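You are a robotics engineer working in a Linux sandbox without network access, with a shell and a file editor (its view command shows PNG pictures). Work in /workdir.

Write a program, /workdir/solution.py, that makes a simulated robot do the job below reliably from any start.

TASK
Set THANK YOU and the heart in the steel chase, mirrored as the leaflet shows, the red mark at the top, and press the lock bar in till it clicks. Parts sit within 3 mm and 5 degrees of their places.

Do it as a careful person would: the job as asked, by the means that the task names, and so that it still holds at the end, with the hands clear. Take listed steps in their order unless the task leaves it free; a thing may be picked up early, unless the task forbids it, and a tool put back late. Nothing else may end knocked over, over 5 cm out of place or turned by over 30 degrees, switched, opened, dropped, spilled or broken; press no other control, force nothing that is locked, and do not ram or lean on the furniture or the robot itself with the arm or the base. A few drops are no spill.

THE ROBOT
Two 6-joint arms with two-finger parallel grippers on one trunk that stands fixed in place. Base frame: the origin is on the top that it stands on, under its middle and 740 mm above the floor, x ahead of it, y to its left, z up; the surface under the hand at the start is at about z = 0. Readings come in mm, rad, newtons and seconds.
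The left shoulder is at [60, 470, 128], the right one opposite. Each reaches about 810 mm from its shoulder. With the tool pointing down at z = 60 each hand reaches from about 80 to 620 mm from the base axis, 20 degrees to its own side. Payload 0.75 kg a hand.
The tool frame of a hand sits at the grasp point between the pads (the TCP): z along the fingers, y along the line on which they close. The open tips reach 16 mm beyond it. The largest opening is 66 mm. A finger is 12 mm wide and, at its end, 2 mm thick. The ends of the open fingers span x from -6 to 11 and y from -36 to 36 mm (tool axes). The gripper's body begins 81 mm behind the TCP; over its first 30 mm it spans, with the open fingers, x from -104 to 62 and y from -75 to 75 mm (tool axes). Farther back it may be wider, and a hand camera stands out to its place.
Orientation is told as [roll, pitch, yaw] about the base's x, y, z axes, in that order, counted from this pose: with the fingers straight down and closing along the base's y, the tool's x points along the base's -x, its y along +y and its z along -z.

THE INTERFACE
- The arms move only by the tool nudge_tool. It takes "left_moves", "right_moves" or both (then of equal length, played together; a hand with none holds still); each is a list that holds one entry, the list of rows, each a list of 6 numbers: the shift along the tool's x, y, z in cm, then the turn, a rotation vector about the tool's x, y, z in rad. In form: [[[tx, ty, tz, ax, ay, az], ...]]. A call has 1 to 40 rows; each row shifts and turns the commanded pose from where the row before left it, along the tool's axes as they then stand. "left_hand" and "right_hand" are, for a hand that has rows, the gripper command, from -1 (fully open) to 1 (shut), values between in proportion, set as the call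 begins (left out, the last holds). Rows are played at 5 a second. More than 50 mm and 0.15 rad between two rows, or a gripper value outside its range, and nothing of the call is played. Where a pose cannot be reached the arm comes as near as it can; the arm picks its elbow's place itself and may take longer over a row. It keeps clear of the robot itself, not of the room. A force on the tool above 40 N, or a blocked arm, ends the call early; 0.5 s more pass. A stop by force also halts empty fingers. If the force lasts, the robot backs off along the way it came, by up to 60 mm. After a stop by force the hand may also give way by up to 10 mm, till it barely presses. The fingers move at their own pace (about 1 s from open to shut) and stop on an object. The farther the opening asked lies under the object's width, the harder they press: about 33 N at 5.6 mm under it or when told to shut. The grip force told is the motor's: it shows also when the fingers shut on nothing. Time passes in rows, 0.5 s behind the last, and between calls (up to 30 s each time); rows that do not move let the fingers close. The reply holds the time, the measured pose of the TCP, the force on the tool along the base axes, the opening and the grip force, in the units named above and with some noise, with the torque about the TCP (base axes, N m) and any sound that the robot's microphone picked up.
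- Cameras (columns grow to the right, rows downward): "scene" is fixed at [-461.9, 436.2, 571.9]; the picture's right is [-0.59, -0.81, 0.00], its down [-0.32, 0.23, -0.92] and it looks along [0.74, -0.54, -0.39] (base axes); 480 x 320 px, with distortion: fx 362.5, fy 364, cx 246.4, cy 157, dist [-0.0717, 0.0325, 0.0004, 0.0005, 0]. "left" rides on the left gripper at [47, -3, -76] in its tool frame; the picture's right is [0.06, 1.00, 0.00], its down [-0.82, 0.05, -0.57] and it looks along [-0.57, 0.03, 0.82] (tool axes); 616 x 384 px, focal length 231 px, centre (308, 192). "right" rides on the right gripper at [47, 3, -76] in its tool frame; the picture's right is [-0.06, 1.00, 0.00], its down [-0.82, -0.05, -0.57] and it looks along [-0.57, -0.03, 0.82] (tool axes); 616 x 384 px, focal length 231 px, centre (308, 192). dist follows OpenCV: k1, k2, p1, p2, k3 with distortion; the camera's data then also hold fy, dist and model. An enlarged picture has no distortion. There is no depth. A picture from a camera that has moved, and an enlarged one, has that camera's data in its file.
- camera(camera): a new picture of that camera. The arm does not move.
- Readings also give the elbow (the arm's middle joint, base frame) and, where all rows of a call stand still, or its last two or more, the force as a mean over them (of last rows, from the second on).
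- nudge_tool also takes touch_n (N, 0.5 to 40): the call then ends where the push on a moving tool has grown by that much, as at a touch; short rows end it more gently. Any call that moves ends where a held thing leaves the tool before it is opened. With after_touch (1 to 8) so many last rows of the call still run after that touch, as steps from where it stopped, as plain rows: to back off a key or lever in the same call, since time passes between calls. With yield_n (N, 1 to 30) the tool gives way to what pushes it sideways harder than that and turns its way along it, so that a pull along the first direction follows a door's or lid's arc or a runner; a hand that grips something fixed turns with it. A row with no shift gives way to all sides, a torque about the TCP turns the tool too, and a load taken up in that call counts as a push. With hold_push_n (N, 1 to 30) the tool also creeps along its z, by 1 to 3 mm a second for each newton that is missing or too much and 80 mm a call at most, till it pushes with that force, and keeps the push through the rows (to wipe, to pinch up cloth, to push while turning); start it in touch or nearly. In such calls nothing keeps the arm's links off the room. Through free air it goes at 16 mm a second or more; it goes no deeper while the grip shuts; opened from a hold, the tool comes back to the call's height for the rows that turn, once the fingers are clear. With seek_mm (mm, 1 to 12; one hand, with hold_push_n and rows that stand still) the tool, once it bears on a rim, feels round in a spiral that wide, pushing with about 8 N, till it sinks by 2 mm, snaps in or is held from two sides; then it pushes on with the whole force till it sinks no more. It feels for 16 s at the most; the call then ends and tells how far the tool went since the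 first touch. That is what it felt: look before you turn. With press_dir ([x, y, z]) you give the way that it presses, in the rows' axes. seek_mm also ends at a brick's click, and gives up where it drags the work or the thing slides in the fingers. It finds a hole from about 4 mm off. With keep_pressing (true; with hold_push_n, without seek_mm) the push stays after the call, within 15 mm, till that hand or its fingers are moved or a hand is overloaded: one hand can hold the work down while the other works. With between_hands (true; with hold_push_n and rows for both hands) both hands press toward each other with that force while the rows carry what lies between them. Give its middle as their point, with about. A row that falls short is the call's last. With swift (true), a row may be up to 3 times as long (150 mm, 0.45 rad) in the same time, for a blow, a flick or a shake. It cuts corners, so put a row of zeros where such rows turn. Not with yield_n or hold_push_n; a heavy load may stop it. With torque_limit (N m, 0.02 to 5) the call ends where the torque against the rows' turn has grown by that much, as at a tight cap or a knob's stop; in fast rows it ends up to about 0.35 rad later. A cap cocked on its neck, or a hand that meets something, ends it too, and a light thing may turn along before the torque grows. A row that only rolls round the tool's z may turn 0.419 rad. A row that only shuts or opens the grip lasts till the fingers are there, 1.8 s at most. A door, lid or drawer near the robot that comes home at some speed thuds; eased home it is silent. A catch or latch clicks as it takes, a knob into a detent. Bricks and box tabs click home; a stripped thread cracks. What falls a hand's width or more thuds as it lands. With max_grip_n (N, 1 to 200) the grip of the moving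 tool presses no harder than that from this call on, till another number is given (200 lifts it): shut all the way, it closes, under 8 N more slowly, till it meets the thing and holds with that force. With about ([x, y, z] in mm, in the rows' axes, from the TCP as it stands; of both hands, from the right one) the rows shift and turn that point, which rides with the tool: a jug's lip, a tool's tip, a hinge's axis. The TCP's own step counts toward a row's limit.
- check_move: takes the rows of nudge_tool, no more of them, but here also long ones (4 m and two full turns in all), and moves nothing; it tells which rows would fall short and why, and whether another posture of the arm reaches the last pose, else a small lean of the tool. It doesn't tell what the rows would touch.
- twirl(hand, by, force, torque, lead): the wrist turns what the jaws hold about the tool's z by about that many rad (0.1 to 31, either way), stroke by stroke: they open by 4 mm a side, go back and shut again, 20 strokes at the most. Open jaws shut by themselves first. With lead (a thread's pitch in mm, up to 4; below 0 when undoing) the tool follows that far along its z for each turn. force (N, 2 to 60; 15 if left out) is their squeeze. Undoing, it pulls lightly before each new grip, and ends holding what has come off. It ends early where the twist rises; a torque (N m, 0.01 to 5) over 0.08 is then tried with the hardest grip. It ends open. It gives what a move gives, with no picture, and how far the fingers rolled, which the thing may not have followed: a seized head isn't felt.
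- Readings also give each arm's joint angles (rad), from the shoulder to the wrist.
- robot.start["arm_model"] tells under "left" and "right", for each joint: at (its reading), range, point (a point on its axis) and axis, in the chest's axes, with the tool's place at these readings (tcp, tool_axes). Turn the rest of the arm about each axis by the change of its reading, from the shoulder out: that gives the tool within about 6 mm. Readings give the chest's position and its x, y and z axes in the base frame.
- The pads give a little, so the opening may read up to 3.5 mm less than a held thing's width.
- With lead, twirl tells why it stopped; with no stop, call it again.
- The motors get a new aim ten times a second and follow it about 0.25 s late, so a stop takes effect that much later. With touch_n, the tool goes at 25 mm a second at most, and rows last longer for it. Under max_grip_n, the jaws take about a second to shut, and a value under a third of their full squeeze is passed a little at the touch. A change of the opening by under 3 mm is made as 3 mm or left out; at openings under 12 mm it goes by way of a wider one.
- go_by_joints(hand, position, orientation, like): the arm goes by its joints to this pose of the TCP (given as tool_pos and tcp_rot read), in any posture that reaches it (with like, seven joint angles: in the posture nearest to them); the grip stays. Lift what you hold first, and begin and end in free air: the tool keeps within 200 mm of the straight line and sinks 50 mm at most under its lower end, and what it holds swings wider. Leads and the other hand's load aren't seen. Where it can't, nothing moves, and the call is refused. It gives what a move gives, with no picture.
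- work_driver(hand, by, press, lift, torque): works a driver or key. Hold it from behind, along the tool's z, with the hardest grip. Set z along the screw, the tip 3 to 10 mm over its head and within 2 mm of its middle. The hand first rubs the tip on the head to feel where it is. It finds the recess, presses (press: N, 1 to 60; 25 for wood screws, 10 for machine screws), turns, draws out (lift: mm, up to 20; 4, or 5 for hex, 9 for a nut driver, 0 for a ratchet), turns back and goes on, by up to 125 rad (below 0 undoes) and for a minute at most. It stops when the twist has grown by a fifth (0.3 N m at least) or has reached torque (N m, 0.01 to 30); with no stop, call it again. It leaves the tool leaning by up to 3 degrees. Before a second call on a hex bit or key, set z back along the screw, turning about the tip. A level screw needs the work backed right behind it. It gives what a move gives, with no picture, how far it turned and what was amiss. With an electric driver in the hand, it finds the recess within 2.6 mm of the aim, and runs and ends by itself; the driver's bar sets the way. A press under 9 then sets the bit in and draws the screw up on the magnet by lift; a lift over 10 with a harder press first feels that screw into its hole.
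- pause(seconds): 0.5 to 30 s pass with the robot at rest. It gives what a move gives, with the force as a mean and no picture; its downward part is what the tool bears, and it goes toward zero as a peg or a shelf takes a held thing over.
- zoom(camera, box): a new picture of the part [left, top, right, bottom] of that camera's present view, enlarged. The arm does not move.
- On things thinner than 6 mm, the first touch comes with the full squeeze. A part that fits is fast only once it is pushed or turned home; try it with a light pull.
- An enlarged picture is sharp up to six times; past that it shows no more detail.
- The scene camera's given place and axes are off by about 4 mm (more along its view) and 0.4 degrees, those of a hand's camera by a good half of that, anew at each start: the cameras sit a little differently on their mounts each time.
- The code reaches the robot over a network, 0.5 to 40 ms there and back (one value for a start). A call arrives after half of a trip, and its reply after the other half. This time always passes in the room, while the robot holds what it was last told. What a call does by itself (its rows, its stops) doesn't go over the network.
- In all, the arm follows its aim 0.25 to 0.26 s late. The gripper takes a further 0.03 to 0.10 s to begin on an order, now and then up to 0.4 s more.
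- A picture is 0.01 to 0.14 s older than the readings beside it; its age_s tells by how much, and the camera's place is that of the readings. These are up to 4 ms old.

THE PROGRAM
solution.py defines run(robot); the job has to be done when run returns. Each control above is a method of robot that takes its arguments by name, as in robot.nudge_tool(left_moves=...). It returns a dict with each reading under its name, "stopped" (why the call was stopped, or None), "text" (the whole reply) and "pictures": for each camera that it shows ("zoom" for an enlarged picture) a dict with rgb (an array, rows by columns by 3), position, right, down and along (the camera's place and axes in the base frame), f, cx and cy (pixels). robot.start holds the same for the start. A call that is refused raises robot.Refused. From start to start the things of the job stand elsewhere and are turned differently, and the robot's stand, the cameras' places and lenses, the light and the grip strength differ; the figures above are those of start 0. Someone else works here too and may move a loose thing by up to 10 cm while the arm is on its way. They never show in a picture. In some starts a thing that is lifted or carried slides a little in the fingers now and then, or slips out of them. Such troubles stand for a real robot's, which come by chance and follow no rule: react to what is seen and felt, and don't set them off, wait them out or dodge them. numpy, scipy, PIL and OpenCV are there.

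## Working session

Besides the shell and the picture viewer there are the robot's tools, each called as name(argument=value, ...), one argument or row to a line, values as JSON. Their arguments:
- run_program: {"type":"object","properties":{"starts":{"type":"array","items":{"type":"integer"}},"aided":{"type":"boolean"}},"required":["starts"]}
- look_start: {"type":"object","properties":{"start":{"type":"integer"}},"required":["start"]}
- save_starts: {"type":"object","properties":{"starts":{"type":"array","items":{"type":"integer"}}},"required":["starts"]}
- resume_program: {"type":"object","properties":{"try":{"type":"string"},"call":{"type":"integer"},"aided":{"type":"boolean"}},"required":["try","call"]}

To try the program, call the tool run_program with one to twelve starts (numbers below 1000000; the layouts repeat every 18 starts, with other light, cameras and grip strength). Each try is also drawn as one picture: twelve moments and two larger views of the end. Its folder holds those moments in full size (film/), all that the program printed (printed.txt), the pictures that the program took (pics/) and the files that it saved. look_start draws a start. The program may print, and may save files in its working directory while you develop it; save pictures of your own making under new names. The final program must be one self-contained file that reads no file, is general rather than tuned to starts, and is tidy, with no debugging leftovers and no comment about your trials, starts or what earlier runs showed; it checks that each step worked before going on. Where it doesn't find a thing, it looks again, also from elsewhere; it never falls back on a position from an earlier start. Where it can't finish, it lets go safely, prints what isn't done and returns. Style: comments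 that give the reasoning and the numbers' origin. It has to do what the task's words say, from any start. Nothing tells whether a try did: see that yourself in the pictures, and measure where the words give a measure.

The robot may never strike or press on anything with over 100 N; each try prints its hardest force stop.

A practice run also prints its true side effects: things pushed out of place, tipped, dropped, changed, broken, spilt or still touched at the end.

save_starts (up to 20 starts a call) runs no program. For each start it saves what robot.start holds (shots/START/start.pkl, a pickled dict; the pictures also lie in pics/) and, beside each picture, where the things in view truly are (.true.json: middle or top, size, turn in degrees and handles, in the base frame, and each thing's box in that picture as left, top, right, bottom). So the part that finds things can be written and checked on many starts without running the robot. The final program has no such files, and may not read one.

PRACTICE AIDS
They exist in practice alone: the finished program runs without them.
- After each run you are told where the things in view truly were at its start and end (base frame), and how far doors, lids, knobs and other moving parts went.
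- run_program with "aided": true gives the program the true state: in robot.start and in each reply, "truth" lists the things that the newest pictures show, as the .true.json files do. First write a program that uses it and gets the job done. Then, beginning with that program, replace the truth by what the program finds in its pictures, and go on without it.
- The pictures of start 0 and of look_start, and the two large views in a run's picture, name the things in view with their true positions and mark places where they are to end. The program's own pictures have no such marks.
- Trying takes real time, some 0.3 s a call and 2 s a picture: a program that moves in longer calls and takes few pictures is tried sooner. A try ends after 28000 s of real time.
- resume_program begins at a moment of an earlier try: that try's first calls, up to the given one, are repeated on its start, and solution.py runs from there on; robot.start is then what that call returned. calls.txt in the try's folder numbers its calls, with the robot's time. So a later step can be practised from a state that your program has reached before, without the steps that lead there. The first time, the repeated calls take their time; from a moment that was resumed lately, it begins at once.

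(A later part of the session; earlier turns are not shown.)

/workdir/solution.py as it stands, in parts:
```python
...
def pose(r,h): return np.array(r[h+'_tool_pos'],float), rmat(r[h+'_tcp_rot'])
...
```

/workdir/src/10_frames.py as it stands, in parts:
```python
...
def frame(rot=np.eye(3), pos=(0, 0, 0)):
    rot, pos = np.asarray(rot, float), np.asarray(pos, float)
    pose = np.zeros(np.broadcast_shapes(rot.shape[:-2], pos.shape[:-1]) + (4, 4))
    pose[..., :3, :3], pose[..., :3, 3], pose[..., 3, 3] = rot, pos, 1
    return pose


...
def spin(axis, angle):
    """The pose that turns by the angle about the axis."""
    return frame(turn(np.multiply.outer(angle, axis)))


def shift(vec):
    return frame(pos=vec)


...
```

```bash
                rot = (spin(Z, yaw) @ spin(X, roll))[:3, :3]
                yield 1.0, SPACER, resting(pic, SPACER, rot, pixel, SPACER.middle)


def guess_lock(pic, on_bench):
    """From a red patch, the brass body is sought all round: yellow, and 111 mm long."""
    soft = pic.blurred(1)
    yellow = np.clip(soft[..., 2] - abs(soft[..., 1]), 0, 45)
    body = np.mgrid[-50:50:21j, 0:1, 5.5:6].reshape(3, -1).T
    for blot in red_blots(pic, on_bench):
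        for roll in (0, 94 * DEG):          # on its side it tips onto the handle
            rots = (spin(Z, np.arange(0, 360, 4) * DEG) @ spin(X, roll))[:, :3, :3]
            poses = np.array([resting(pic, LOCK, rot, blot.mean(0), 24.5 * Z) for rot in rots])
            merit = sample(yellow, pic.project(apply(poses, body))).mean(1)
            if merit.max() > 12:
                yield 1.0, LOCK, poses[merit.argmax()]


def guess_chase(pic, on_bench):
    """The red mark runs along the chase's top wall, 58 mm from its middle."""
    for blot in red_blots(pic, on_bench):
        yaw, _, pixel = stretch(pic, blot, BOARD + RIM)
        for angle in (yaw, yaw + np.pi):
            yield shift(pic.on_level(pixel, BOARD + RIM)) @ spin(Z, angle) @ shift((0, -58, -RIM))


def levelled(part, pose):
    """The pose turned about the part's middle till it rests flat on its lowest face."""
    rot = pose[:3, :3]
    axis = abs(rot[2]).argmax()
    up = rot[:, axis] * np.sign(rot[2, axis])
    if part is LOCK and axis == 1:
        up = unit(up - np.tan(4 * DEG) * rot[:, 2])
    across = np.cross(up, Z)
    rot = turn(across * np.arccos(min(up[2], 1)) / max(norm(across), 1e-9)) @ rot
    return frame(rot, apply(pose, [part.middle])[0] - rot @ part.middle)


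def settle(pic, part, guess, others=()):
    """Fit a part from a rough guess: flat on a face, unless a slant fits clearly better."""
    if part.ink:
        free = refine(pic, part, guess, guess, spread(8, 15), others)
    else:
        free = track(pic, part, guess, spread((4, 4, 6), (5, 2, 4)), others)
    level = levelled(part, free.pose if free.score > 0.5 else guess)
    flat = refine(pic, part, level, level, spread(8, (0.7, 0.7, 15)), others)
    return flat if flat.score > free.score - 0.06 else free


def detect(pic, wanted, on_bench, others=()):
    """The best fit of each wanted part that the picture shows."""
    guesses = list(guess_blocks(pic, wanted, on_bench))
    if SPACER in wanted:
        guesses += guess_spacer(pic, on_bench)
    if LOCK in wanted:
        guesses += guess_lock(pic, on_bench)
    found, tried = {}, []
    for _, part, guess in sorted(guesses, key=lambda guess: -guess[0]):
        steps = [gap(guess, pose) for other, pose in tried if other is part]
        if len(steps) > 5 or any(norm(s[:3]) < 5 and norm(s[3:]) < 0.2 for s in steps):
            continue
        tried.append((part, guess))
        rest = [(other, pose) for other, pose in others if other is not part]
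        fit = settle(pic, part, guess, rest)
        if part.name == "H":                # its bar sits 0.55 mm high, which tells its top
            turned = settle(pic, part, fit.pose @ spin(Z, np.pi), rest)
            fit = max(fit, turned, key=lambda fit: fit.score)
        if fit.score > found.get(part, NO_FIT).score:
            found[part] = fit
    return found
E
cat > dev/base.py <<'E'
import glob,pickle,time,sys,os
for f in sorted(glob.glob('/workdir/src/*.py')): exec(compile(open(f).read(),f,'exec'))
np.set_printoptions(suppress=True,linewidth=200,precision=2)
P={p.name:p for p in PARTS}
TN={('letter %s block'%p.name.lower() if len(p.name)==1 else {'heart':'heart block','spacer':'spacer bar'}.get(p.name,p.name)):p for p in PARTS}
def camT(c): return frame(squared(np.stack([c['right'],c['down'],c['along']],1)),c['position'])
def overlay(im,pic,shape,pose,others=(),col=(255,255,0),label=None):
    e=edges_in_view(pic,shape,pose,others)
    if not len(e): return im
    for d in (-.33,0,.33):
        px=pic.project(apply(pose,e[:,:3]+d*shape.spacing*e[:,3:6]))
        for x,y in np.round(px).astype(int):
            if 0<=x<im.shape[1] and 0<=y<im.shape[0]: im[y,x]=col
    if label: cv2.putText(im,label,(int(np.clip(px[:,0].max(),0,540)),int(np.clip(px[:,1].min(),10,380))),0,0.4,col,1)
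    return im
def maskline(im,pic):
    cs,_=cv2.findContours(pic.mask,cv2.RETR_LIST,cv2.CHAIN_APPROX_NONE);cv2.drawContours(im,cs,-1,(255,0,255),1);return im
def sheet(ims,out,cols=3,scale=1):
    h,w=ims[0].shape[:2];W=np.zeros((h*((len(ims)+cols-1)//cols),w*cols,3),np.uint8)
    for k,i in enumerate(ims):W[h*(k//cols):h*(k//cols)+i.shape[0],w*(k%cols):w*(k%cols)+i.shape[1]]=i
    cv2.imwrite(out,cv2.resize(W,None,fx=scale,fy=scale,interpolation=cv2.INTER_AREA)[...,::-1])
def yaw(M): return np.degrees(np.arctan2(M[1,0],M[0,0]))
def tilt(M): return np.degrees(np.arccos(np.clip(M[2,2],-1,1)))
E
cat > dev/t_start.py <<'E'
exec(open('/workdir/dev/base.py').read())
import json
ims=[]
for s in range(18):
    st=pickle.load(open(f'/workdir/shots/{s}/start.pkl','rb'))
    for h in ('left','right'):
        c=st['pictures'][h];tool=frame(Rotation.from_euler('xyz',st[h+'_tcp_rot']).as_matrix()@np.diag([-1,1,-1]),st[h+'_tool_pos'])
        pic=Picture(c,camT(c),[apply(tool,finger_hull(66,k)) for k in (1,-1)])
        t0=time.time();F=detect(pic,PARTS,lambda p:0<p[0]<560 and abs(p[1])<500)
        tr={TN[t['name']]:t for t in json.load(open(f'/workdir/shots/{s}/pics/000_{h}.true.json'))['things'] if t['name'] in TN}
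        im=maskline(c['rgb'].copy(),pic);o=[]
        for p,f in F.items():
            d=norm(apply(f.pose,[p.middle])[0][:2]-tr[p]['centre'][:2]) if p in tr else -1
            o.append('%s %.2f/%d d%d y%d t%d'%(p.name,f.score,f.seen,d,(yaw(f.pose)-tr[p]['yaw']+180)%360-180 if p in tr else 0,tilt(f.pose)))
            if f.score>0.45: overlay(im,pic,p,f.pose,label='%s %.2f'%(p.name,f.score))
        print(s,h,'%.1fs'%(time.time()-t0),o,'missed',[p.name for p in tr if p not in F]);ims.append(im)
sheet(ims[:12],'/workdir/pics/m.png',3)
E
python3 dev/t_start.py
```

```text
0 left 1.0s ['spacer 0.93/420 d12 y178 t0', 'lock bar 0.78/485 d18 y-3 t93', 'N 0.92/375 d11 y178 t0', 'H 0.99/334 d13 y177 t0', 'heart 0.25/258 d280 y89 t0', 'U 0.63/177 d-1 y0 t64', 'T 0.44/165 d286 y43 t90', 'A 0.35/351 d170 y-95 t86', 'K 0.45/217 d71 y-153 t98', 'Y 0.45/324 d321 y153 t87'] missed ['O']
0 right 1.0s ['spacer 0.69/420 d272 y63 t6', 'lock bar 0.84/567 d4 y2 t85', 'A 0.95/352 d13 y2 t0', 'H 0.95/246 d7 y-177 t0', 'N 0.89/319 d17 y0 t0', 'heart 0.38/397 d389 y148 t89', 'T 0.41/300 d322 y-81 t33', 'Y 0.55/324 d497 y-106 t15', 'K 0.63/298 d381 y26 t0'] missed ['O']
1 left 0.8s ['spacer 1.00/380 d10 y-178 t0', 'N 0.90/375 d11 y-178 t0', 'U 0.98/361 d7 y0 t0', 'T 0.42/300 d-1 y0 t25', 'H 0.82/363 d127 y-26 t0', 'O 0.64/373 d268 y2 t0', 'Y 0.02/324 d400 y175 t89', 'heart 0.30/276 d437 y50 t89', 'K 0.47/169 d386 y124 t90'] missed ['A', 'lock bar']
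1 right 1.3s ['spacer 0.43/387 d229 y147 t0', 'lock bar 0.54/475 d13 y0 t94', 'A 0.80/352 d12 y0 t0', 'U 0.93/361 d9 y0 t8', 'N 0.66/375 d16 y179 t0', 'H 0.73/363 d126 y152 t0', 'heart 0.45/397 d158 y151 t52', 'Y 0.55/324 d655 y-34 t0', 'T 0.62/300 d-1 y0 t33', 'O 0.67/373 d276 y0 t9', 'K 0.52/349 d252 y79 t0'] missed []
2 left 1.3s ['spacer 0.70/420 d447 y35 t86', 'lock bar 0.78/577 d10 y-1 t94', 'O 0.90/373 d12 y0 t0', 'N 0.87/375 d15 y-1 t17', 'T 0.96/300 d16 y0 t0', 'heart 0.44/372 d414 y-130 t67', 'H 0.78/363 d452 y-44 t17', 'Y 0.53/193 d-1 y0 t51', 'U 0.64/361 d287 y13 t10', 'A 0.63/220 d274 y-17 t50', 'K 0.45/81 d322 y63 t89'] missed []
2 right 1.0s ['spacer 0.82/390 d445 y34 t89', 'lock bar 0.80/537 d12 y-2 t93', 'H 0.86/363 d14 y-1 t11', 'heart 0.45/334 d271 y-172 t89', 'N 0.73/375 d448 y41 t17', 'A 0.45/306 d171 y105 t70', 'Y 0.36/261 d-1 y0 t104', 'T 0.64/216 d513 y125 t89', 'U 0.66/361 d372 y41 t37'] missed ['K', 'O']
3 left 0.8s ['Y 0.99/279 d8 y0 t0', 'N 0.74/375 d8 y-178 t17', 'H 0.68/363 d68 y-20 t26', 'A 0.53/352 d575 y-179 t8', 'T 0.63/300 d409 y75 t48', 'heart 0.45/334 d-1 y0 t35', 'K 0.55/349 d332 y-121 t54'] missed ['O', 'U', 'spacer', 'lock bar']
3 right 0.6s ['spacer 1.00/202 d52 y-172 t0', 'lock bar 0.64/515 d43 y3 t93', 'heart 0.38/397 d-1 y0 t90', 'H 0.75/160 d427 y84 t64', 'N 0.69/183 d448 y-66 t66', 'T 0.56/223 d530 y122 t36', 'K 0.60/148 d465 y-27 t81', 'A 0.37/352 d388 y-66 t69'] missed ['Y', 'O', 'U']
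4 left 0.8s ['spacer 0.96/420 d9 y2 t7', 'lock bar 0.89/557 d5 y4 t93', 'T 0.66/166 d534 y-21 t90', 'heart 0.30/243 d191 y8 t89', 'Y 0.55/172 d586 y71 t90', 'A 0.51/196 d382 y128 t107', 'K 0.64/307 d97 y-70 t106'] missed ['H', 'N', 'O']
4 right 0.8s ['spacer 0.96/420 d230 y5 t90', 'lock bar 0.88/562 d5 y3 t93', 'K 0.90/349 d7 y4 t5', 'heart 0.50/397 d250 y99 t89', 'A 0.43/352 d225 y-58 t89', 'Y 0.39/324 d456 y-57 t89', 'N 0.55/375 d209 y-89 t44', 'H 0.58/319 d154 y161 t44', 'T 0.44/165 d438 y168 t90'] missed ['O']
5 left 0.5s ['spacer 0.91/420 d28 y177 t0', 'lock bar 0.51/252 d185 y-26 t94', 'heart 0.40/397 d456 y57 t90', 'T 0.69/300 d453 y-33 t60', 'A 0.32/352 d585 y146 t25', 'K 0.29/349 d553 y-46 t32', 'Y 0.28/271 d219 y-120 t0', 'N 0.33/375 d302 y3 t111'] missed ['H', 'O', 'U']
5 right 0.9s ['N 0.73/375 d134 y-174 t0', 'heart 0.33/397 d166 y166 t80', 'H 0.88/363 d26 y175 t0', 'T 0.59/165 d492 y-77 t90', 'A 0.49/352 d348 y-87 t119', 'Y 0.53/205 d520 y-68 t89', 'K 0.66/349 d343 y129 t90'] missed ['O', 'U', 'spacer', 'lock bar']
6 left 0.9s ['spacer 0.93/420 d8 y1 t0', 'lock bar 0.89/392 d15 y1 t96', 'U 0.88/298 d16 y1 t0', 'heart 0.55/219 d368 y132 t53', 'A 0.60/249 d316 y-58 t64', 'T 0.73/229 d299 y133 t41', 'Y 0.68/211 d372 y-160 t60', 'O 0.65/249 d191 y167 t0', 'K 0.74/141 d263 y-173 t90', 'H 0.65/241 d214 y137 t37'] missed ['N']
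6 right 1.1s ['lock bar 0.72/337 d13 y1 t93', 'heart 0.29/397 d356 y71 t0', 'H 0.75/363 d197 y-176 t0', 'N 0.51/375 d25 y-1 t8', 'T 0.43/259 d291 y122 t98', 'A 0.45/340 d236 y-90 t99', 'K 0.54/349 d274 y-90 t26', 'Y 0.32/324 d379 y174 t90'] missed ['O', 'U', 'spacer']
7 left 1.2s ['spacer 0.96/420 d13 y-179 t0', 'lock bar 0.84/435 d11 y1 t90', 'N 0.98/375 d15 y-179 t0', 'T 0.97/289 d19 y0 t4', 'heart 0.25/324 d688 y-131 t89', 'H 0.82/363 d230 y-85 t0', 'Y 0.63/310 d335 y120 t11', 'A 0.40/352 d555 y149 t93', 'K 0.29/349 d450 y-25 t92'] missed ['O', 'U']
7 right 0.9s ['spacer 0.99/420 d10 y177 t0', 'lock bar 0.92/557 d9 y0 t94', 'H 0.93/363 d9 y-1 t0', 'heart 0.39/397 d299 y-107 t96', 'T 0.36/300 d424 y64 t84', 'N 0.46/360 d221 y78 t0', 'A 0.42/352 d234 y152 t89', 'Y 0.36/324 d267 y169 t89'] missed ['K', 'O', 'U']
8 left 1.1s ['spacer 0.96/420 d22 y177 t6', 'A 0.93/352 d9 y-2 t0', 'T 0.89/300 d16 y-1 t0', 'H 0.97/363 d10 y-2 t0', 'heart 0.40/315 d-1 y0 t77', 'Y 0.72/324 d431 y108 t0', 'N 0.88/375 d123 y58 t0', 'K 0.47/349 d503 y56 t89', 'U 0.55/361 d213 y42 t0'] missed ['O', 'lock bar']
8 right 1.0s ['spacer 0.88/380 d43 y-177 t3', 'H 0.95/363 d21 y-178 t0', 'N 0.88/270 d30 y3 t59', 'T 0.73/99 d459 y26 t67', 'A 0.68/352 d317 y-6 t108', 'Y 0.72/271 d494 y105 t26', 'heart 0.39/327 d-1 y0 t89', 'K 0.67/349 d470 y-156 t111', 'U 0.65/361 d233 y50 t32'] missed ['O', 'lock bar']
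9 left 0.3s ['A 0.38/181 d463 y-131 t100', 'heart 0.37/138 d384 y124 t89', 'T 0.43/154 d226 y-45 t73', 'Y 0.36/115 d141 y-94 t89'] missed ['H', 'N', 'K', 'O', 'U', 'spacer', 'lock bar']
9 right 1.2s ['spacer 0.98/420 d10 y-179 t0', 'lock bar 0.85/527 d4 y-1 t93', 'heart 0.57/264 d122 y74 t83', 'A 0.54/240 d13 y-55 t89', 'T 0.45/300 d539 y-115 t54', 'Y 0.46/193 d530 y109 t89', 'K 0.61/156 d17 y-36 t63', 'U 0.59/154 d94 y-172 t89'] missed ['H', 'N', 'O']
10 left 1.0s ['spacer 0.93/420 d13 y0 t0', 'lock bar 0.31/445 d34 y-14 t94', 'Y 0.79/324 d14 y0 t0', 'T 0.58/259 d9 y-17 t60', 'N 0.66/375 d17 y1 t0', 'heart 0.56/117 d329 y-67 t75', 'A 0.44/306 d461 y-86 t94', 'H 0.47/363 d94 y-56 t70'] missed ['K', 'O', 'U']
10 right 1.3s ['spacer 0.55/420 d443 y-165 t0', 'lock bar 0.97/580 d16 y-1 t98', 'U 0.82/361 d17 y-1 t0', 'heart 0.45/397 d289 y-60 t90', 'A 0.72/183 d17 y3 t37', 'T 0.69/216 d439 y146 t90', 'O 0.67/373 d470 y-59 t13', 'Y 0.62/324 d494 y53 t90', 'K 0.64/349 d414 y-41 t112', 'H 0.68/319 d343 y-22 t17'] missed ['N']
11 left 1.0s ['spacer 0.98/420 d13 y1 t5', 'N 0.85/375 d14 y0 t0', 'U 0.68/205 d491 y-121 t53', 'heart 0.35/229 d416 y-14 t77', 'H 0.83/363 d176 y105 t0', 'T 0.60/153 d414 y85 t93', 'Y 0.51/162 d391 y66 t100', 'A 0.39/291 d351 y16 t43', 'K 0.42/171 d284 y112 t89'] missed ['O', 'lock bar']
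11 right 0.9s ['spacer 0.63/390 d356 y-75 t90', 'lock bar 0.84/557 d12 y-1 t94', 'heart 0.25/345 d212 y-83 t90', 'T 0.42/136 d494 y-81 t54', 'A 0.59/151 d305 y-175 t85', 'Y 0.38/324 d272 y129 t82', 'H 0.50/363 d100 y-61 t26', 'N 0.44/375 d242 y2 t37', 'U 0.58/361 d431 y47 t110', 'K 0.26/349 d283 y90 t81'] missed ['O']
12 left 1.2s ['spacer 0.78/282 d233 y59 t6', 'lock bar 0.80/440 d33 y0 t93', 'H 0.86/363 d18 y0 t0', 'N 0.94/331 d18 y-2 t0', 'heart 0.54/360 d321 y-123 t55', 'T 0.49/289 d255 y58 t38', 'K 0.39/349 d277 y-21 t35', 'A 0.36/352 d267 y161 t90', 'Y 0.45/324 d348 y-12 t112', 'U 0.71/361 d515 y-70 t20'] missed ['O']
12 right 1.5s ['spacer 0.94/420 d273 y58 t95', 'N 0.98/375 d19 y-179 t0', 'U 0.93/361 d27 y0 t0', 'heart 0.34/277 d302 y-150 t89', 'T 0.40/300 d278 y38 t97', 'H 0.88/363 d206 y-4 t0', 'A 0.37/316 d254 y79 t105', 'Y 0.37/271 d394 y-136 t92', 'O 0.59/373 d691 y-123 t10', 'K 0.37/349 d243 y-58 t95'] missed ['lock bar']
13 left 1.2s ['spacer 0.90/420 d33 y-179 t0', 'lock bar 0.88/377 d18 y0 t94', 'Y 0.94/324 d19 y0 t5', 'N 0.95/375 d24 y-3 t3', 'T 0.74/123 d12 y3 t54', 'heart 0.33/397 d367 y158 t80', 'A 0.56/352 d282 y71 t0', 'H 0.88/319 d143 y1 t0', 'K 0.52/349 d375 y155 t49'] missed ['O', 'U']
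13 right 0.9s ['spacer 0.72/360 d195 y-179 t90', 'lock bar 0.71/510 d18 y-2 t94', 'H 0.66/304 d18 y-13 t63', 'heart 0.54/256 d265 y175 t90', 'N 0.58/346 d129 y-6 t0', 'A 0.64/265 d292 y-60 t14', 'T 0.54/300 d303 y-126 t105', 'Y 0.50/255 d237 y-128 t84', 'K 0.44/295 d347 y164 t90'] missed ['O', 'U']
14 left 0.8s ['spacer 1.00/390 d4 y-2 t0', 'N 0.89/342 d0 y174 t0', 'heart 0.35/208 d15 y-158 t110', 'H 0.75/346 d359 y-155 t0', 'T 0.29/300 d252 y149 t33', 'A 0.42/162 d18 y16 t90', 'Y 0.24/135 d-1 y0 t89', 'K 0.53/280 d300 y131 t90'] missed ['O', 'lock bar']
14 right 0.9s ['spacer 0.91/420 d29 y-3 t0', 'lock bar 0.85/382 d9 y-3 t94', 'heart 1.00/345 d10 y-3 t4', 'H 0.93/363 d4 y176 t0', 'A 0.72/181 d18 y-17 t51', 'Y 0.68/247 d-1 y0 t0', 'N 0.90/375 d360 y146 t0', 'T 0.74/268 d306 y-4 t105', 'K 0.67/124 d243 y-99 t79'] missed ['O']
15 left 0.2s ['heart 0.47/228 d332 y-165 t115', 'T 0.26/220 d378 y-101 t89', 'K 0.23/295 d544 y136 t0', 'A 0.30/325 d485 y166 t23'] missed ['H', 'N', 'Y', 'O', 'U', 'spacer', 'lock bar']
15 right 1.1s ['spacer 0.49/390 d558 y-60 t89', 'lock bar 0.95/517 d20 y-3 t93', 'H 0.96/363 d29 y-3 t0', 'heart 0.44/159 d133 y69 t68', 'T 0.36/300 d367 y75 t89', 'N 0.61/375 d149 y17 t0', 'Y 0.30/324 d487 y43 t90', 'U 0.80/361 d268 y-131 t0', 'A 0.33/352 d248 y50 t36', 'K 0.44/349 d494 y-22 t17'] missed ['O']
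16 left 1.0s ['spacer 0.38/377 d278 y9 t90', 'lock bar 0.70/472 d11 y-4 t94', 'O 0.87/373 d10 y178 t16', 'heart 0.45/397 d257 y141 t16', 'H 0.81/363 d13 y178 t3', 'U 0.64/361 d675 y-126 t19', 'T 0.47/300 d-1 y0 t90', 'A 0.45/334 d285 y96 t31', 'Y 0.40/298 d441 y-121 t27', 'N 0.58/375 d202 y128 t0'] missed ['K']
16 right 1.1s ['spacer 0.53/420 d260 y54 t0', 'lock bar 0.84/577 d7 y-3 t97', 'N 0.93/375 d14 y176 t0', 'H 0.87/363 d186 y45 t2', 'heart 0.53/315 d338 y96 t113', 'T 0.48/249 d-1 y0 t62', 'A 0.38/307 d311 y-171 t89', 'Y 0.36/280 d425 y-157 t89', 'K 0.55/349 d324 y-54 t36'] missed ['O', 'U']
17 left 1.3s ['spacer 0.82/420 d13 y2 t0', 'T 0.94/300 d14 y1 t0', 'H 0.96/363 d16 y-177 t4', 'N 0.86/375 d180 y49 t0', 'heart 0.40/307 d272 y-62 t89', 'Y 0.48/267 d420 y-77 t59', 'A 0.38/352 d230 y145 t102', 'K 0.53/349 d463 y-86 t54', 'U 0.59/361 d163 y-8 t0'] missed ['lock bar']
17 right 1.4s ['spacer 0.99/420 d18 y0 t3', 'lock bar 0.96/582 d17 y0 t93', 'N 0.84/375 d178 y48 t0', 'H 0.93/363 d15 y0 t0', 'heart 0.66/397 d254 y91 t112', 'Y 0.67/160 d634 y-7 t54', 'T 0.61/136 d426 y152 t63', 'A 0.59/352 d240 y5 t83', 'K 0.57/199 d16 y-84 t34', 'U 0.73/361 d157 y-7 t28'] missed []
```

View /workdir/pics/m.png

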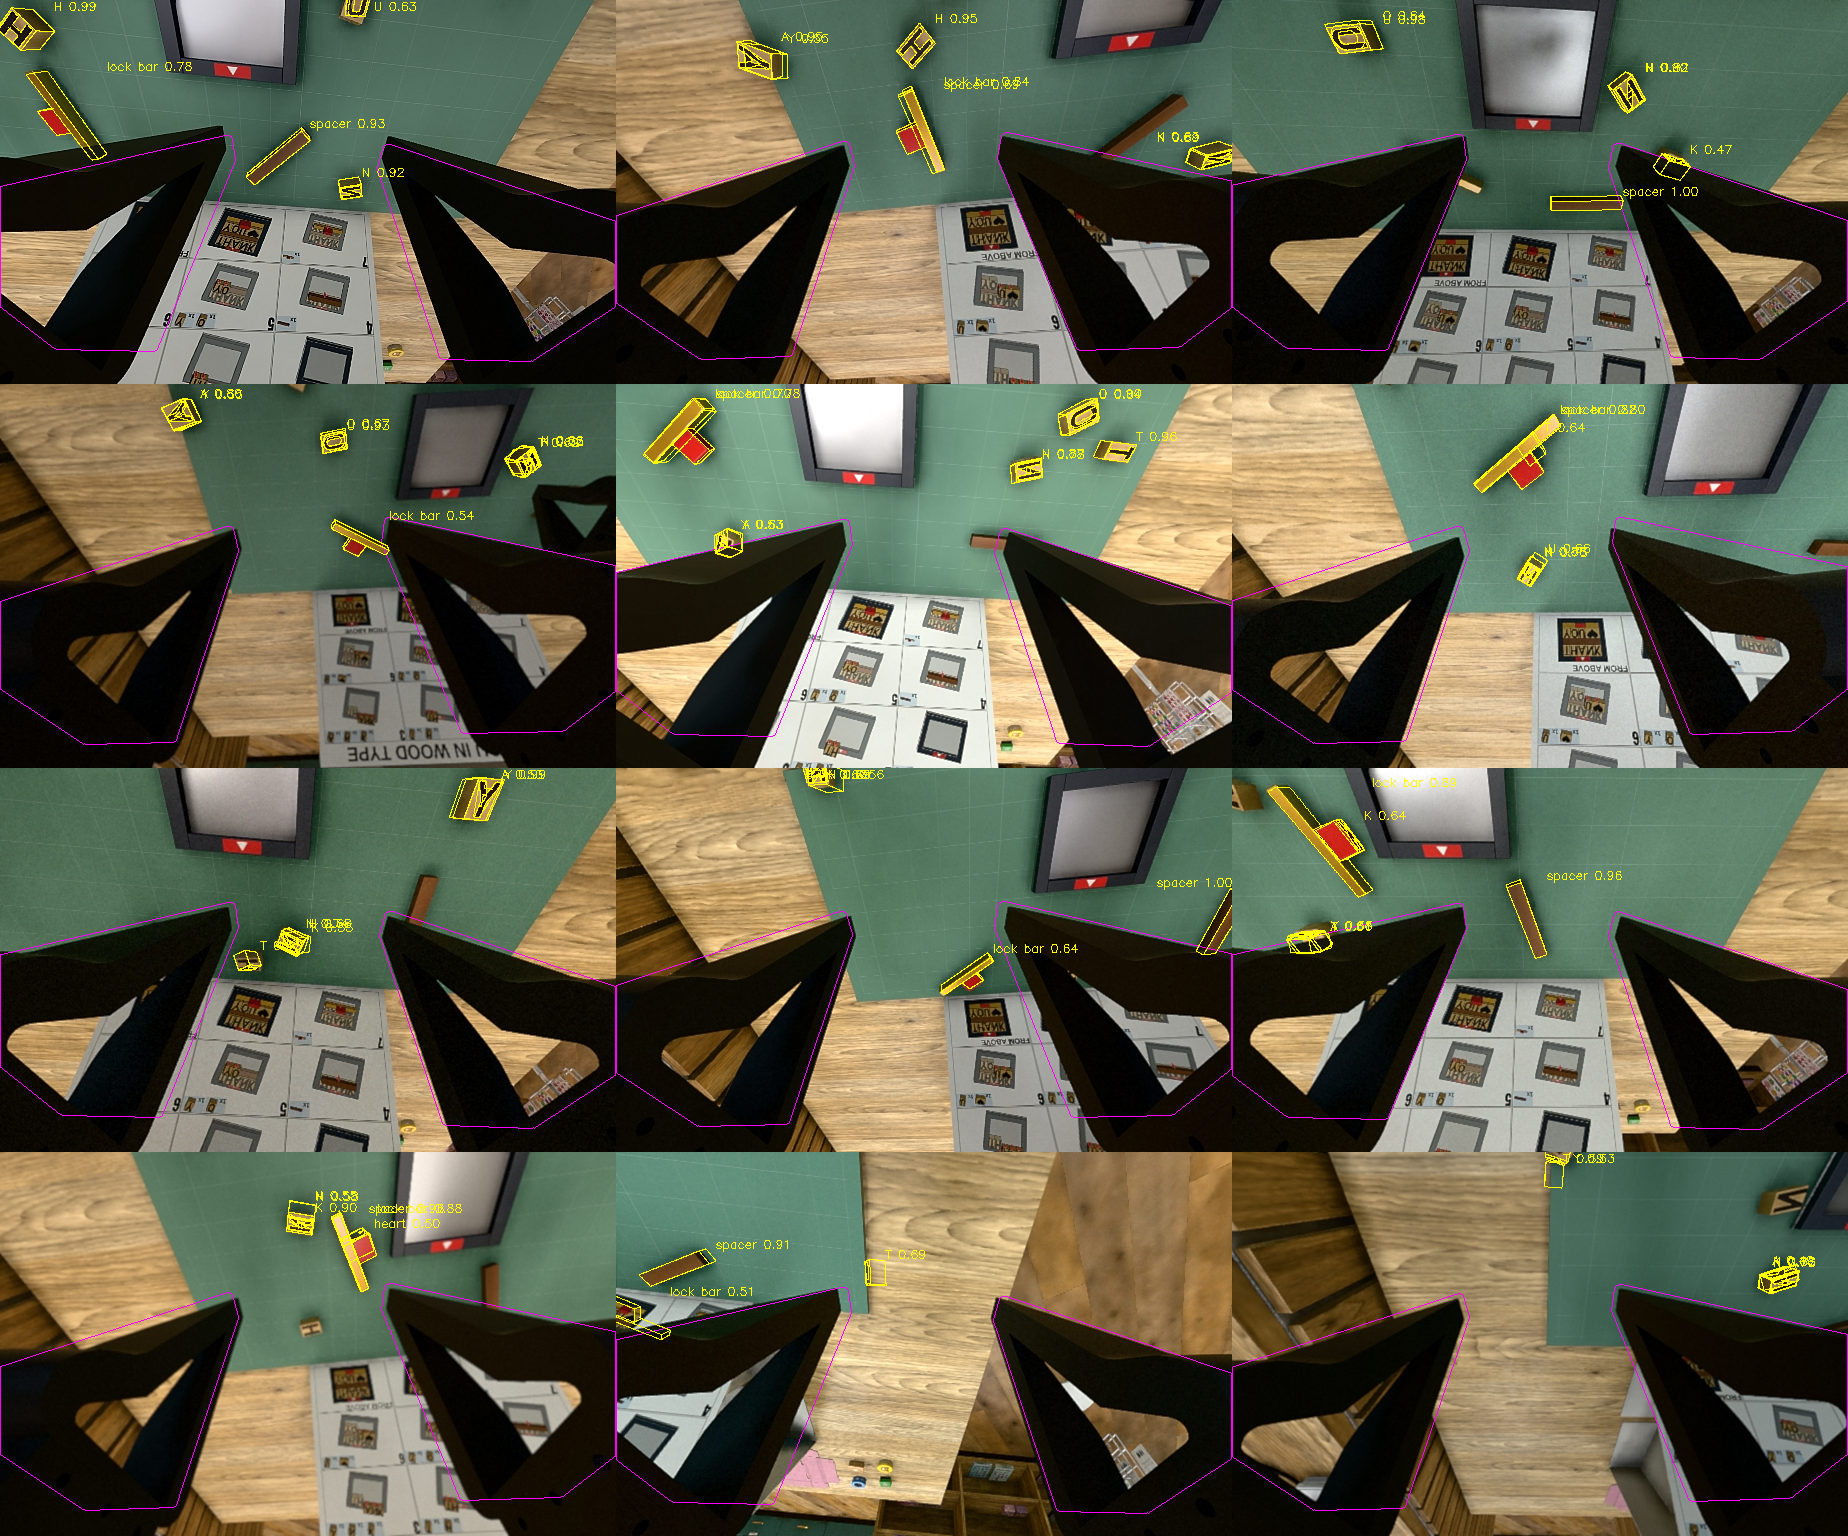

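```bash
cd /workdir; cat > src/40_kin.py <<'E'


# ----------------------------------------------------------------------------
# The arms. Lengths and ranges are those of robot.start["arm_model"]; the six
# angles are waist, shoulder, elbow, forearm roll, wrist pitch and wrist roll.
# ----------------------------------------------------------------------------

UPPER_ARM, FOREARM, HAND = np.array([60.0, 0, 300]), 300.0, 199.8
UPPER, CRANK = norm(UPPER_ARM), np.arctan2(60, 300)
TOOL_DOWN = np.diag([-1.0, 1, -1])      # the tool's axes at roll, pitch and yaw 0


def forward(shoulder, q):
    upper = shift(shoulder) @ spin(Z, q[..., 0]) @ spin(Y, q[..., 1]) @ shift(UPPER_ARM)
    wrist = upper @ spin(Y, q[..., 2]) @ shift(FOREARM * Z)
    return wrist @ spin(Z, q[..., 3]) @ spin(Y, q[..., 4]) @ spin(Z, q[..., 5]) @ shift(HAND * Z)


def backward(shoulder, pose):
    """Joint angles, elbow up, for a tool pose; out of reach the elbow comes out straight."""
    wrist = pose[..., :3, 3] - HAND * pose[..., :3, 2] - shoulder
    waist = np.arctan2(wrist[..., 1], wrist[..., 0])
    cosine = ((wrist ** 2).sum(-1) - UPPER ** 2 - FOREARM ** 2) / (2 * UPPER * FOREARM)
    bend = np.arccos(np.clip(cosine, -1, 1))
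    lift = (np.arctan2(norm(wrist[..., :2], axis=-1), wrist[..., 2]) - CRANK
            - np.arctan2(FOREARM * np.sin(bend), UPPER + FOREARM * np.cos(bend)))
    hand = spin(Y, -lift - bend - CRANK) @ spin(Z, -waist) @ pose
    return np.stack([waist, lift, bend + CRANK, np.arctan2(hand[..., 1, 2], hand[..., 0, 2]),
                     np.arccos(np.clip(hand[..., 2, 2], -1, 1)),
                     np.arctan2(hand[..., 2, 1], -hand[..., 2, 0])], -1)


def levers(q):
    """How far (m) the wrist stands out from the shoulder and from the elbow."""
    fore = FOREARM * np.sin(q[..., 1] + q[..., 2])
    return (UPPER * np.sin(q[..., 1] + CRANK) + fore) / 1000, fore / 1000
E
cat > dev/exp1.py <<'E'
import pickle
SH=dict(left=np.array([60,470,128.]),right=np.array([60,-470,128.]))
def rd(r,h): return frame(Rotation.from_euler('xyz',r[h+'_tcp_rot']).as_matrix()@TOOL_DOWN,r[h+'_tool_pos'])
def rows_of(C):
    d=inv(C[:-1])@C[1:]
    return np.c_[d[:,:3,3]/10,Rotation.from_matrix(d[:,:3,:3]).as_rotvec()].tolist()
def run(robot):
    np.set_printoptions(suppress=True,linewidth=200,precision=1)
    LOG=[];rng=np.random.default_rng(1);qc={}
    for h,s in (('right',-1),('left',1)):
        r=robot.go_by_joints(hand=h,position=[300,s*260,150],orientation=[0,0,0]);print(r['text'])
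        qc[h]=backward(SH[h],frame(TOOL_DOWN,[300,s*260,150]));print((qc[h]-backward(SH[h],rd(r,h)))*1e3)
    def move(goal,still=3,tag='',nmin=2):
        n=max(nmin,int(max(abs(goal[h]-qc[h]).max() for h in goal)/0.05)+1)
        rows={h+'_moves':[rows_of(forward(SH[h],np.linspace(qc[h],goal[h],n+1)))+[[0.]*6]*still] for h in goal}
        r=robot.nudge_tool(**rows)
        for h in goal:
            LOG.append(dict(h=h,tag=tag,q0=qc[h],qc=goal[h],qm=backward(SH[h],rd(r,h)),F=r[h+'_wrist_force'],t=r['clock']));qc[h]=goal[h]
        ex=[l for l in r['text'].split('\n') if not l.startswith(('left_','right_','chest','clock'))]
        if ex:print(ex)
    for reach,lean in ((300,0),(380,0.3),(450,0),(520,0),(570,0),(600,0.35),(560,0.35)):
        base={}
        for h,s in (('right',-1),('left',1)):
            a=-s*0.45;p=SH[h]+[reach*np.cos(a),reach*np.sin(a),0];p[2]=130
            if p[0]>520: a=-s*np.arccos(450/reach)*1.0;p=SH[h]+[reach*np.cos(a),reach*np.sin(a),0];p[2]=130
            base[h]=backward(SH[h],shift(p)@spin(Z,a)@spin(Y,-lean)@frame(TOOL_DOWN))
        far=reach>500
        for grp in ((['left'],['right']) if far else (['left','right'],)):
            keep={h:qc[h].copy() for h in grp}
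            move({h:base[h] for h in grp},tag='big')
            for k in range(8):
                move({h:base[h]+rng.uniform(-1,1,6)*[.03,.05,.06,.05,.05,.05]*(1 if k%2 else 1) for h in grp},tag='walk')
            if reach in (450,560):
                for sg in (1,-1):
                    for k in range(9): move({h:qc[h]+sg*np.array([2,6,-5,3,3,3])*1e-3 for h in grp},tag='fine',nmin=1,still=2)
                for k in range(3): move({h:qc[h] for h in grp},tag='rest',nmin=1,still=4)
            if far: move(keep,tag='big')
    pickle.dump(LOG,open('log.pkl','wb'))
    for h,s in (('right',-1),):
      C0=forward(SH[h],qc[h])
      for p,yw in (((86,-64,20),0),((86,-64,20),1.57),((86,-64,20),3),((60,-64,20),0),((95,27,20),0),((95,27,20),1.57),((95,27,20),3),((23,-223,20),0)):
        C1=shift(p)@spin(Z,yw)@frame(TOOL_DOWN)
        print(p,yw,robot.check_move(**{h+'_moves':[rows_of(np.array([C0,shift([100,0,100])@C1,shift([0,0,50])@C1,C1]))]})['text'])
E
cat src/[1-4]*.py dev/exp1.py > solution.py
```

```text
(no output)
```

run_program(
  starts=[0,1,2],
  aided=true,
)

```text
start 0: the program ran to its end; ended at 276 s after 180 calls; force stops 0; side effects: none; picture: runs/007_start0/film.png
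truly, at the start (base frame, mm): letter t block middle [228.0, 280.0, 21.0], turned -17.0 degrees; letter h block middle [325.0, -214.0, 21.0], turned 38.0 degrees; letter a block middle [320.0, -376.0, 21.0], turned -26.0 degrees; letter n block middle [489.0, 164.0, 21.0], turned -165.0 degrees; letter k block middle [277.0, -178.0, 21.0], turned -9.0 degrees; letter y block middle [218.0, 104.0, 21.0], turned -93.0 degrees; letter o block middle [269.0, 127.0, 21.0], turned 78.0 degrees; heart block middle [118.0, 35.0, 12.0], turned 108.0 degrees; spacer bar middle [449.0, 52.0, 16.0], turned -45.0 degrees; lock bar middle [422.0, -225.0, 16.0], turned 16.0 degrees; steel chase middle [285.0, 0.0, 18.0], turned -90.0 degrees; wood type board middle [360.0, 0.0, 5.0], turned -90.0 degrees; wood type leaflet middle [637.0, 0.0, 133.0], turned -90.0 degrees
truly, at the end (base frame, mm): letter t block middle [228.0, 280.0, 21.0], turned -17.0 degrees; letter h block middle [325.0, -214.0, 21.0], turned 38.0 degrees; letter a block middle [320.0, -376.0, 21.0], turned -26.0 degrees; letter n block middle [489.0, 164.0, 21.0], turned -165.0 degrees; letter k block middle [277.0, -178.0, 21.0], turned -9.0 degrees; letter y block middle [218.0, 104.0, 21.0], turned -93.0 degrees; letter o block middle [269.0, 127.0, 21.0], turned 78.0 degrees; heart block middle [118.0, 35.0, 12.0], turned 108.0 degrees; spacer bar middle [449.0, 52.0, 16.0], turned -45.0 degrees; lock bar middle [422.0, -225.0, 16.0], turned 16.0 degrees; wood type board middle [360.0, 0.0, 5.0], turned -90.0 degrees; wood type leaflet middle [637.0, 0.0, 133.0], turned -90.0 degrees; steel chase middle [285.0, 0.0, 18.0], turned -90.0 degrees
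l's z of: [2.967, -2.967]"]
["right joints allow a turn about the tool's z of: [2.967, -2.967]"]
["right joints allow a turn about the tool's z of: [2.967, -2.967]"]
["right joints allow a turn about the tool's z of: [2.967, -2.967]"]
["right joints allow a turn about the tool's z of: [2.967, -2.967]"]
["right joints allow a turn about the tool's z of: [2.967, -2.967]"]
["right joints allow a turn about the tool's z of: [2.967, -2.967]"]
["right joints allow a turn about the tool's z of: [2.967, -2.967]"]
["right joints allow a turn about the tool's z of: [2.967, -2.967]"]
["right joints allow a turn about the tool's z of: [2.967, -2.967]"]
["right joints allow a turn about the tool's z of: [2.967, -2.967]"]
["right joints allow a turn about the tool's z of: [2.967, -2.967]"]
["right joints allow a turn about the tool's z of: [2.967, -2.967]"]
["right joints allow a turn about the tool's z of: [2.967, -2.967]"]
["right joints allow a turn about the tool's z of: [2.967, -2.967]"]
["right joints allow a turn about the tool's z of: [2.967, -2.967]"]
["right joints allow a turn about the tool's z of: [2.967, -2.967]"]
["right joints allow a turn about the tool's z of: [2.967, -2.967]"]
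["right joints allow a turn about the tool's z of: [2.967, -2.967]"]
["right joints allow a turn about the tool's z of: [2.967, -2.967]"]
["right joints allow a turn about the tool's z of: [2.967, -2.967]"]
["right joints allow a turn about the tool's z of: [2.967, -2.967]"]
["right joints allow a turn about the tool's z of: [2.967, -2.967]"]
(86, -64, 20) 0 every row is in reach
(86, -64, 20) 1.57 every row is in reach
(86, -64, 20) 3 every row is in reach
(60, -64, 20) 0 right hand would fall short: row 3 (row 3: the arm would meet the robot's body; short by 28.0 mm and 0.0 rad; no clear posture reaches the last pose from here; it does with the tool turned by [0.0, 0.524, 0.0] rad about the base axes)
(95, 27, 20) 0 every row is in reach
(95, 27, 20) 1.57 right hand would fall short: row 3 (row 3: the arm would meet the robot's body; short by 22.0 mm and 0.0 rad; no clear posture reaches the last pose from here; it does with the tool turned by [-0.192, 0.192, 0.0] rad about the base axes)
(95, 27, 20) 3 right hand would fall short: row 3 (row 3: the arm would meet the robot's body; short by 14.0 mm and 0.0 rad; no clear posture reaches the last pose from here; it does with the tool turned by [-0.209, -0.157, 0.0] rad about the base axes)
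(23, -223, 20) 0 every row is in reach

start 1: the program ran to its end; ended at 277 s after 180 calls; force stops 0; side effects: none; picture: runs/007_start1/film.png
truly, at the start (base frame, mm): letter h block middle [389.0, 187.0, 21.0], turned 160.0 degrees; letter a block middle [228.0, -368.0, 21.0], turned -166.0 degrees; letter n block middle [305.0, 104.0, 21.0], turned 132.0 degrees; letter k block middle [183.0, -139.0, 21.0], turned 55.0 degrees; letter y block middle [185.0, 277.0, 21.0], turned 46.0 degrees; letter o block middle [184.0, 82.0, 21.0], turned 6.0 degrees; letter u block middle [266.0, -173.0, 21.0], turned 8.0 degrees; heart block middle [188.0, -224.0, 21.0], turned -116.0 degrees; spacer bar middle [471.0, 87.0, 16.0], turned -88.0 degrees; lock bar middle [427.0, -127.0, 16.0], turned 60.0 degrees; steel chase middle [285.0, 0.0, 18.0], turned -90.0 degrees; wood type board middle [360.0, 0.0, 5.0], turned -90.0 degrees; wood type leaflet middle [637.0, 0.0, 133.0], turned -90.0 degrees
truly, at the end (base frame, mm): letter t block middle [168.0, 209.0, 17.0], turned 90.0 degrees; letter h block middle [389.0, 187.0, 21.0], turned 160.0 degrees; letter a block middle [228.0, -368.0, 21.0], turned -166.0 degrees; letter n block middle [305.0, 104.0, 21.0], turned 132.0 degrees; letter k block middle [183.0, -139.0, 21.0], turned 55.0 degrees; letter y block middle [185.0, 277.0, 21.0], turned 46.0 degrees; letter o block middle [184.0, 82.0, 21.0], turned 6.0 degrees; letter u block middle [266.0, -173.0, 21.0], turned 8.0 degrees; heart block middle [188.0, -224.0, 21.0], turned -116.0 degrees; spacer bar middle [471.0, 87.0, 16.0], turned -88.0 degrees; lock bar middle [427.0, -127.0, 16.0], turned 60.0 degrees; wood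 type board middle [360.0, 0.0, 5.0], turned -90.0 degrees; wood type leaflet middle [637.0, 0.0, 133.0], turned -90.0 degrees; steel chase middle [285.0, 0.0, 18.0], turned -90.0 degrees
l's z of: [2.967, -2.967]"]
["right joints allow a turn about the tool's z of: [2.967, -2.967]"]
["right joints allow a turn about the tool's z of: [2.967, -2.967]"]
["right joints allow a turn about the tool's z of: [2.967, -2.967]"]
["right joints allow a turn about the tool's z of: [2.967, -2.967]"]
["right joints allow a turn about the tool's z of: [2.967, -2.967]"]
["right joints allow a turn about the tool's z of: [2.967, -2.967]"]
["right joints allow a turn about the tool's z of: [2.967, -2.967]"]
["right joints allow a turn about the tool's z of: [2.967, -2.967]"]
["right joints allow a turn about the tool's z of: [2.967, -2.967]"]
["right joints allow a turn about the tool's z of: [2.967, -2.967]"]
["right joints allow a turn about the tool's z of: [2.967, -2.967]"]
["right joints allow a turn about the tool's z of: [2.967, -2.967]"]
["right joints allow a turn about the tool's z of: [2.967, -2.967]"]
["right joints allow a turn about the tool's z of: [2.967, -2.967]"]
["right joints allow a turn about the tool's z of: [2.967, -2.967]"]
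["right joints allow a turn about the tool's z of: [2.967, -2.967]"]
["right joints allow a turn about the tool's z of: [2.967, -2.967]"]
["right joints allow a turn about the tool's z of: [2.967, -2.967]"]
["right joints allow a turn about the tool's z of: [2.967, -2.967]"]
["right joints allow a turn about the tool's z of: [2.967, -2.967]"]
["right joints allow a turn about the tool's z of: [2.967, -2.967]"]
["right joints allow a turn about the tool's z of: [2.967, -2.967]"]
(86, -64, 20) 0 every row is in reach
(86, -64, 20) 1.57 every row is in reach
(86, -64, 20) 3 every row is in reach
(60, -64, 20) 0 right hand would fall short: row 3 (row 3: the arm would meet the robot's body; short by 28.0 mm and 0.0 rad; no clear posture reaches the last pose from here; it does with the tool turned by [0.0, 0.524, 0.0] rad about the base axes)
(95, 27, 20) 0 every row is in reach
(95, 27, 20) 1.57 right hand would fall short: row 3 (row 3: the arm would meet the robot's body; short by 22.0 mm and 0.0 rad; no clear posture reaches the last pose from here; it does with the tool turned by [-0.192, 0.192, 0.0] rad about the base axes)
(95, 27, 20) 3 right hand would fall short: row 3 (row 3: the arm would meet the robot's body; short by 14.0 mm and 0.0 rad; no clear posture reaches the last pose from here; it does with the tool turned by [-0.209, -0.157, 0.0] rad about the base axes)
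(23, -223, 20) 0 every row is in reach

start 2: the program ran to its end; ended at 277 s after 180 calls; force stops 0; side effects: none; picture: runs/007_start2/film.png
truly, at the start (base frame, mm): letter t block middle [291.0, 369.0, 21.0], turned -3.0 degrees; letter h block middle [451.0, -162.0, 21.0], turned -121.0 degrees; letter a block middle [221.0, -293.0, 21.0], turned 135.0 degrees; letter n block middle [318.0, 266.0, 21.0], turned 16.0 degrees; letter k block middle [150.0, -236.0, 11.0], turned -119.0 degrees; letter o block middle [260.0, 310.0, 21.0], turned -150.0 degrees; letter u block middle [148.0, 61.0, 12.0], turned 17.0 degrees; heart block middle [86.0, -64.0, 12.0], turned 73.0 degrees; spacer bar middle [425.0, 269.0, 16.0], turned 88.0 degrees; lock bar middle [316.0, -163.0, 16.0], turned 125.0 degrees; steel chase middle [285.0, 50.0, 18.0], turned -90.0 degrees; wood type board middle [360.0, 50.0, 5.0], turned -90.0 degrees; wood type leaflet middle [637.0, 50.0, 133.0], turned -90.0 degrees
truly, at the end (base frame, mm): letter t block middle [291.0, 369.0, 21.0], turned -3.0 degrees; letter h block middle [451.0, -162.0, 21.0], turned -121.0 degrees; letter a block middle [221.0, -293.0, 21.0], turned 135.0 degrees; letter n block middle [318.0, 266.0, 21.0], turned 16.0 degrees; letter k block middle [150.0, -236.0, 11.0], turned -119.0 degrees; letter o block middle [260.0, 310.0, 21.0], turned -150.0 degrees; letter u block middle [148.0, 61.0, 12.0], turned 17.0 degrees; heart block middle [86.0, -64.0, 12.0], turned 73.0 degrees; spacer bar middle [425.0, 269.0, 16.0], turned 88.0 degrees; lock bar middle [316.0, -163.0, 16.0], turned 125.0 degrees; wood type leaflet middle [637.0, 50.0, 133.0], turned -90.0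 degrees; wood type board middle [360.0, 50.0, 5.0], turned -90.0 degrees; steel chase middle [285.0, 50.0, 18.0], turned -90.0 degrees; club box leaflet middle [851.0, 60.0, 133.0], turned 90.0 degrees; coin dish middle [450.0, -710.0, 167.0], turned 0.0 degrees
l's z of: [2.967, -2.967]"]
["right joints allow a turn about the tool's z of: [2.967, -2.967]"]
["right joints allow a turn about the tool's z of: [2.967, -2.967]"]
["right joints allow a turn about the tool's z of: [2.967, -2.967]"]
["right joints allow a turn about the tool's z of: [2.967, -2.967]"]
["right joints allow a turn about the tool's z of: [2.967, -2.967]"]
["right joints allow a turn about the tool's z of: [2.967, -2.967]"]
["right joints allow a turn about the tool's z of: [2.967, -2.967]"]
["right joints allow a turn about the tool's z of: [2.967, -2.967]"]
["right joints allow a turn about the tool's z of: [2.967, -2.967]"]
["right joints allow a turn about the tool's z of: [2.967, -2.967]"]
["right joints allow a turn about the tool's z of: [2.967, -2.967]"]
["right joints allow a turn about the tool's z of: [2.967, -2.967]"]
["right joints allow a turn about the tool's z of: [2.967, -2.967]"]
["right joints allow a turn about the tool's z of: [2.967, -2.967]"]
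["right joints allow a turn about the tool's z of: [2.967, -2.967]"]
["right joints allow a turn about the tool's z of: [2.967, -2.967]"]
["right joints allow a turn about the tool's z of: [2.967, -2.967]"]
["right joints allow a turn about the tool's z of: [2.967, -2.967]"]
["right joints allow a turn about the tool's z of: [2.967, -2.967]"]
["right joints allow a turn about the tool's z of: [2.967, -2.967]"]
["right joints allow a turn about the tool's z of: [2.967, -2.967]"]
["right joints allow a turn about the tool's z of: [2.967, -2.967]"]
(86, -64, 20) 0 every row is in reach
(86, -64, 20) 1.57 every row is in reach
(86, -64, 20) 3 every row is in reach
(60, -64, 20) 0 right hand would fall short: row 3 (row 3: the arm would meet the robot's body; short by 28.0 mm and 0.0 rad; no clear posture reaches the last pose from here; it does with the tool turned by [0.0, 0.524, 0.0] rad about the base axes)
(95, 27, 20) 0 every row is in reach
(95, 27, 20) 1.57 right hand would fall short: row 3 (row 3: the arm would meet the robot's body; short by 23.0 mm and 0.0 rad; no clear posture reaches the last pose from here; it does with the tool turned by [-0.192, 0.192, 0.0] rad about the base axes)
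(95, 27, 20) 3 right hand would fall short: row 3 (row 3: the arm would meet the robot's body; short by 17.0 mm and 0.0 rad; no clear posture reaches the last pose from here; it does with the tool turned by [-0.209, -0.157, 0.0] rad about the base axes)
(23, -223, 20) 0 every row is in reach
```

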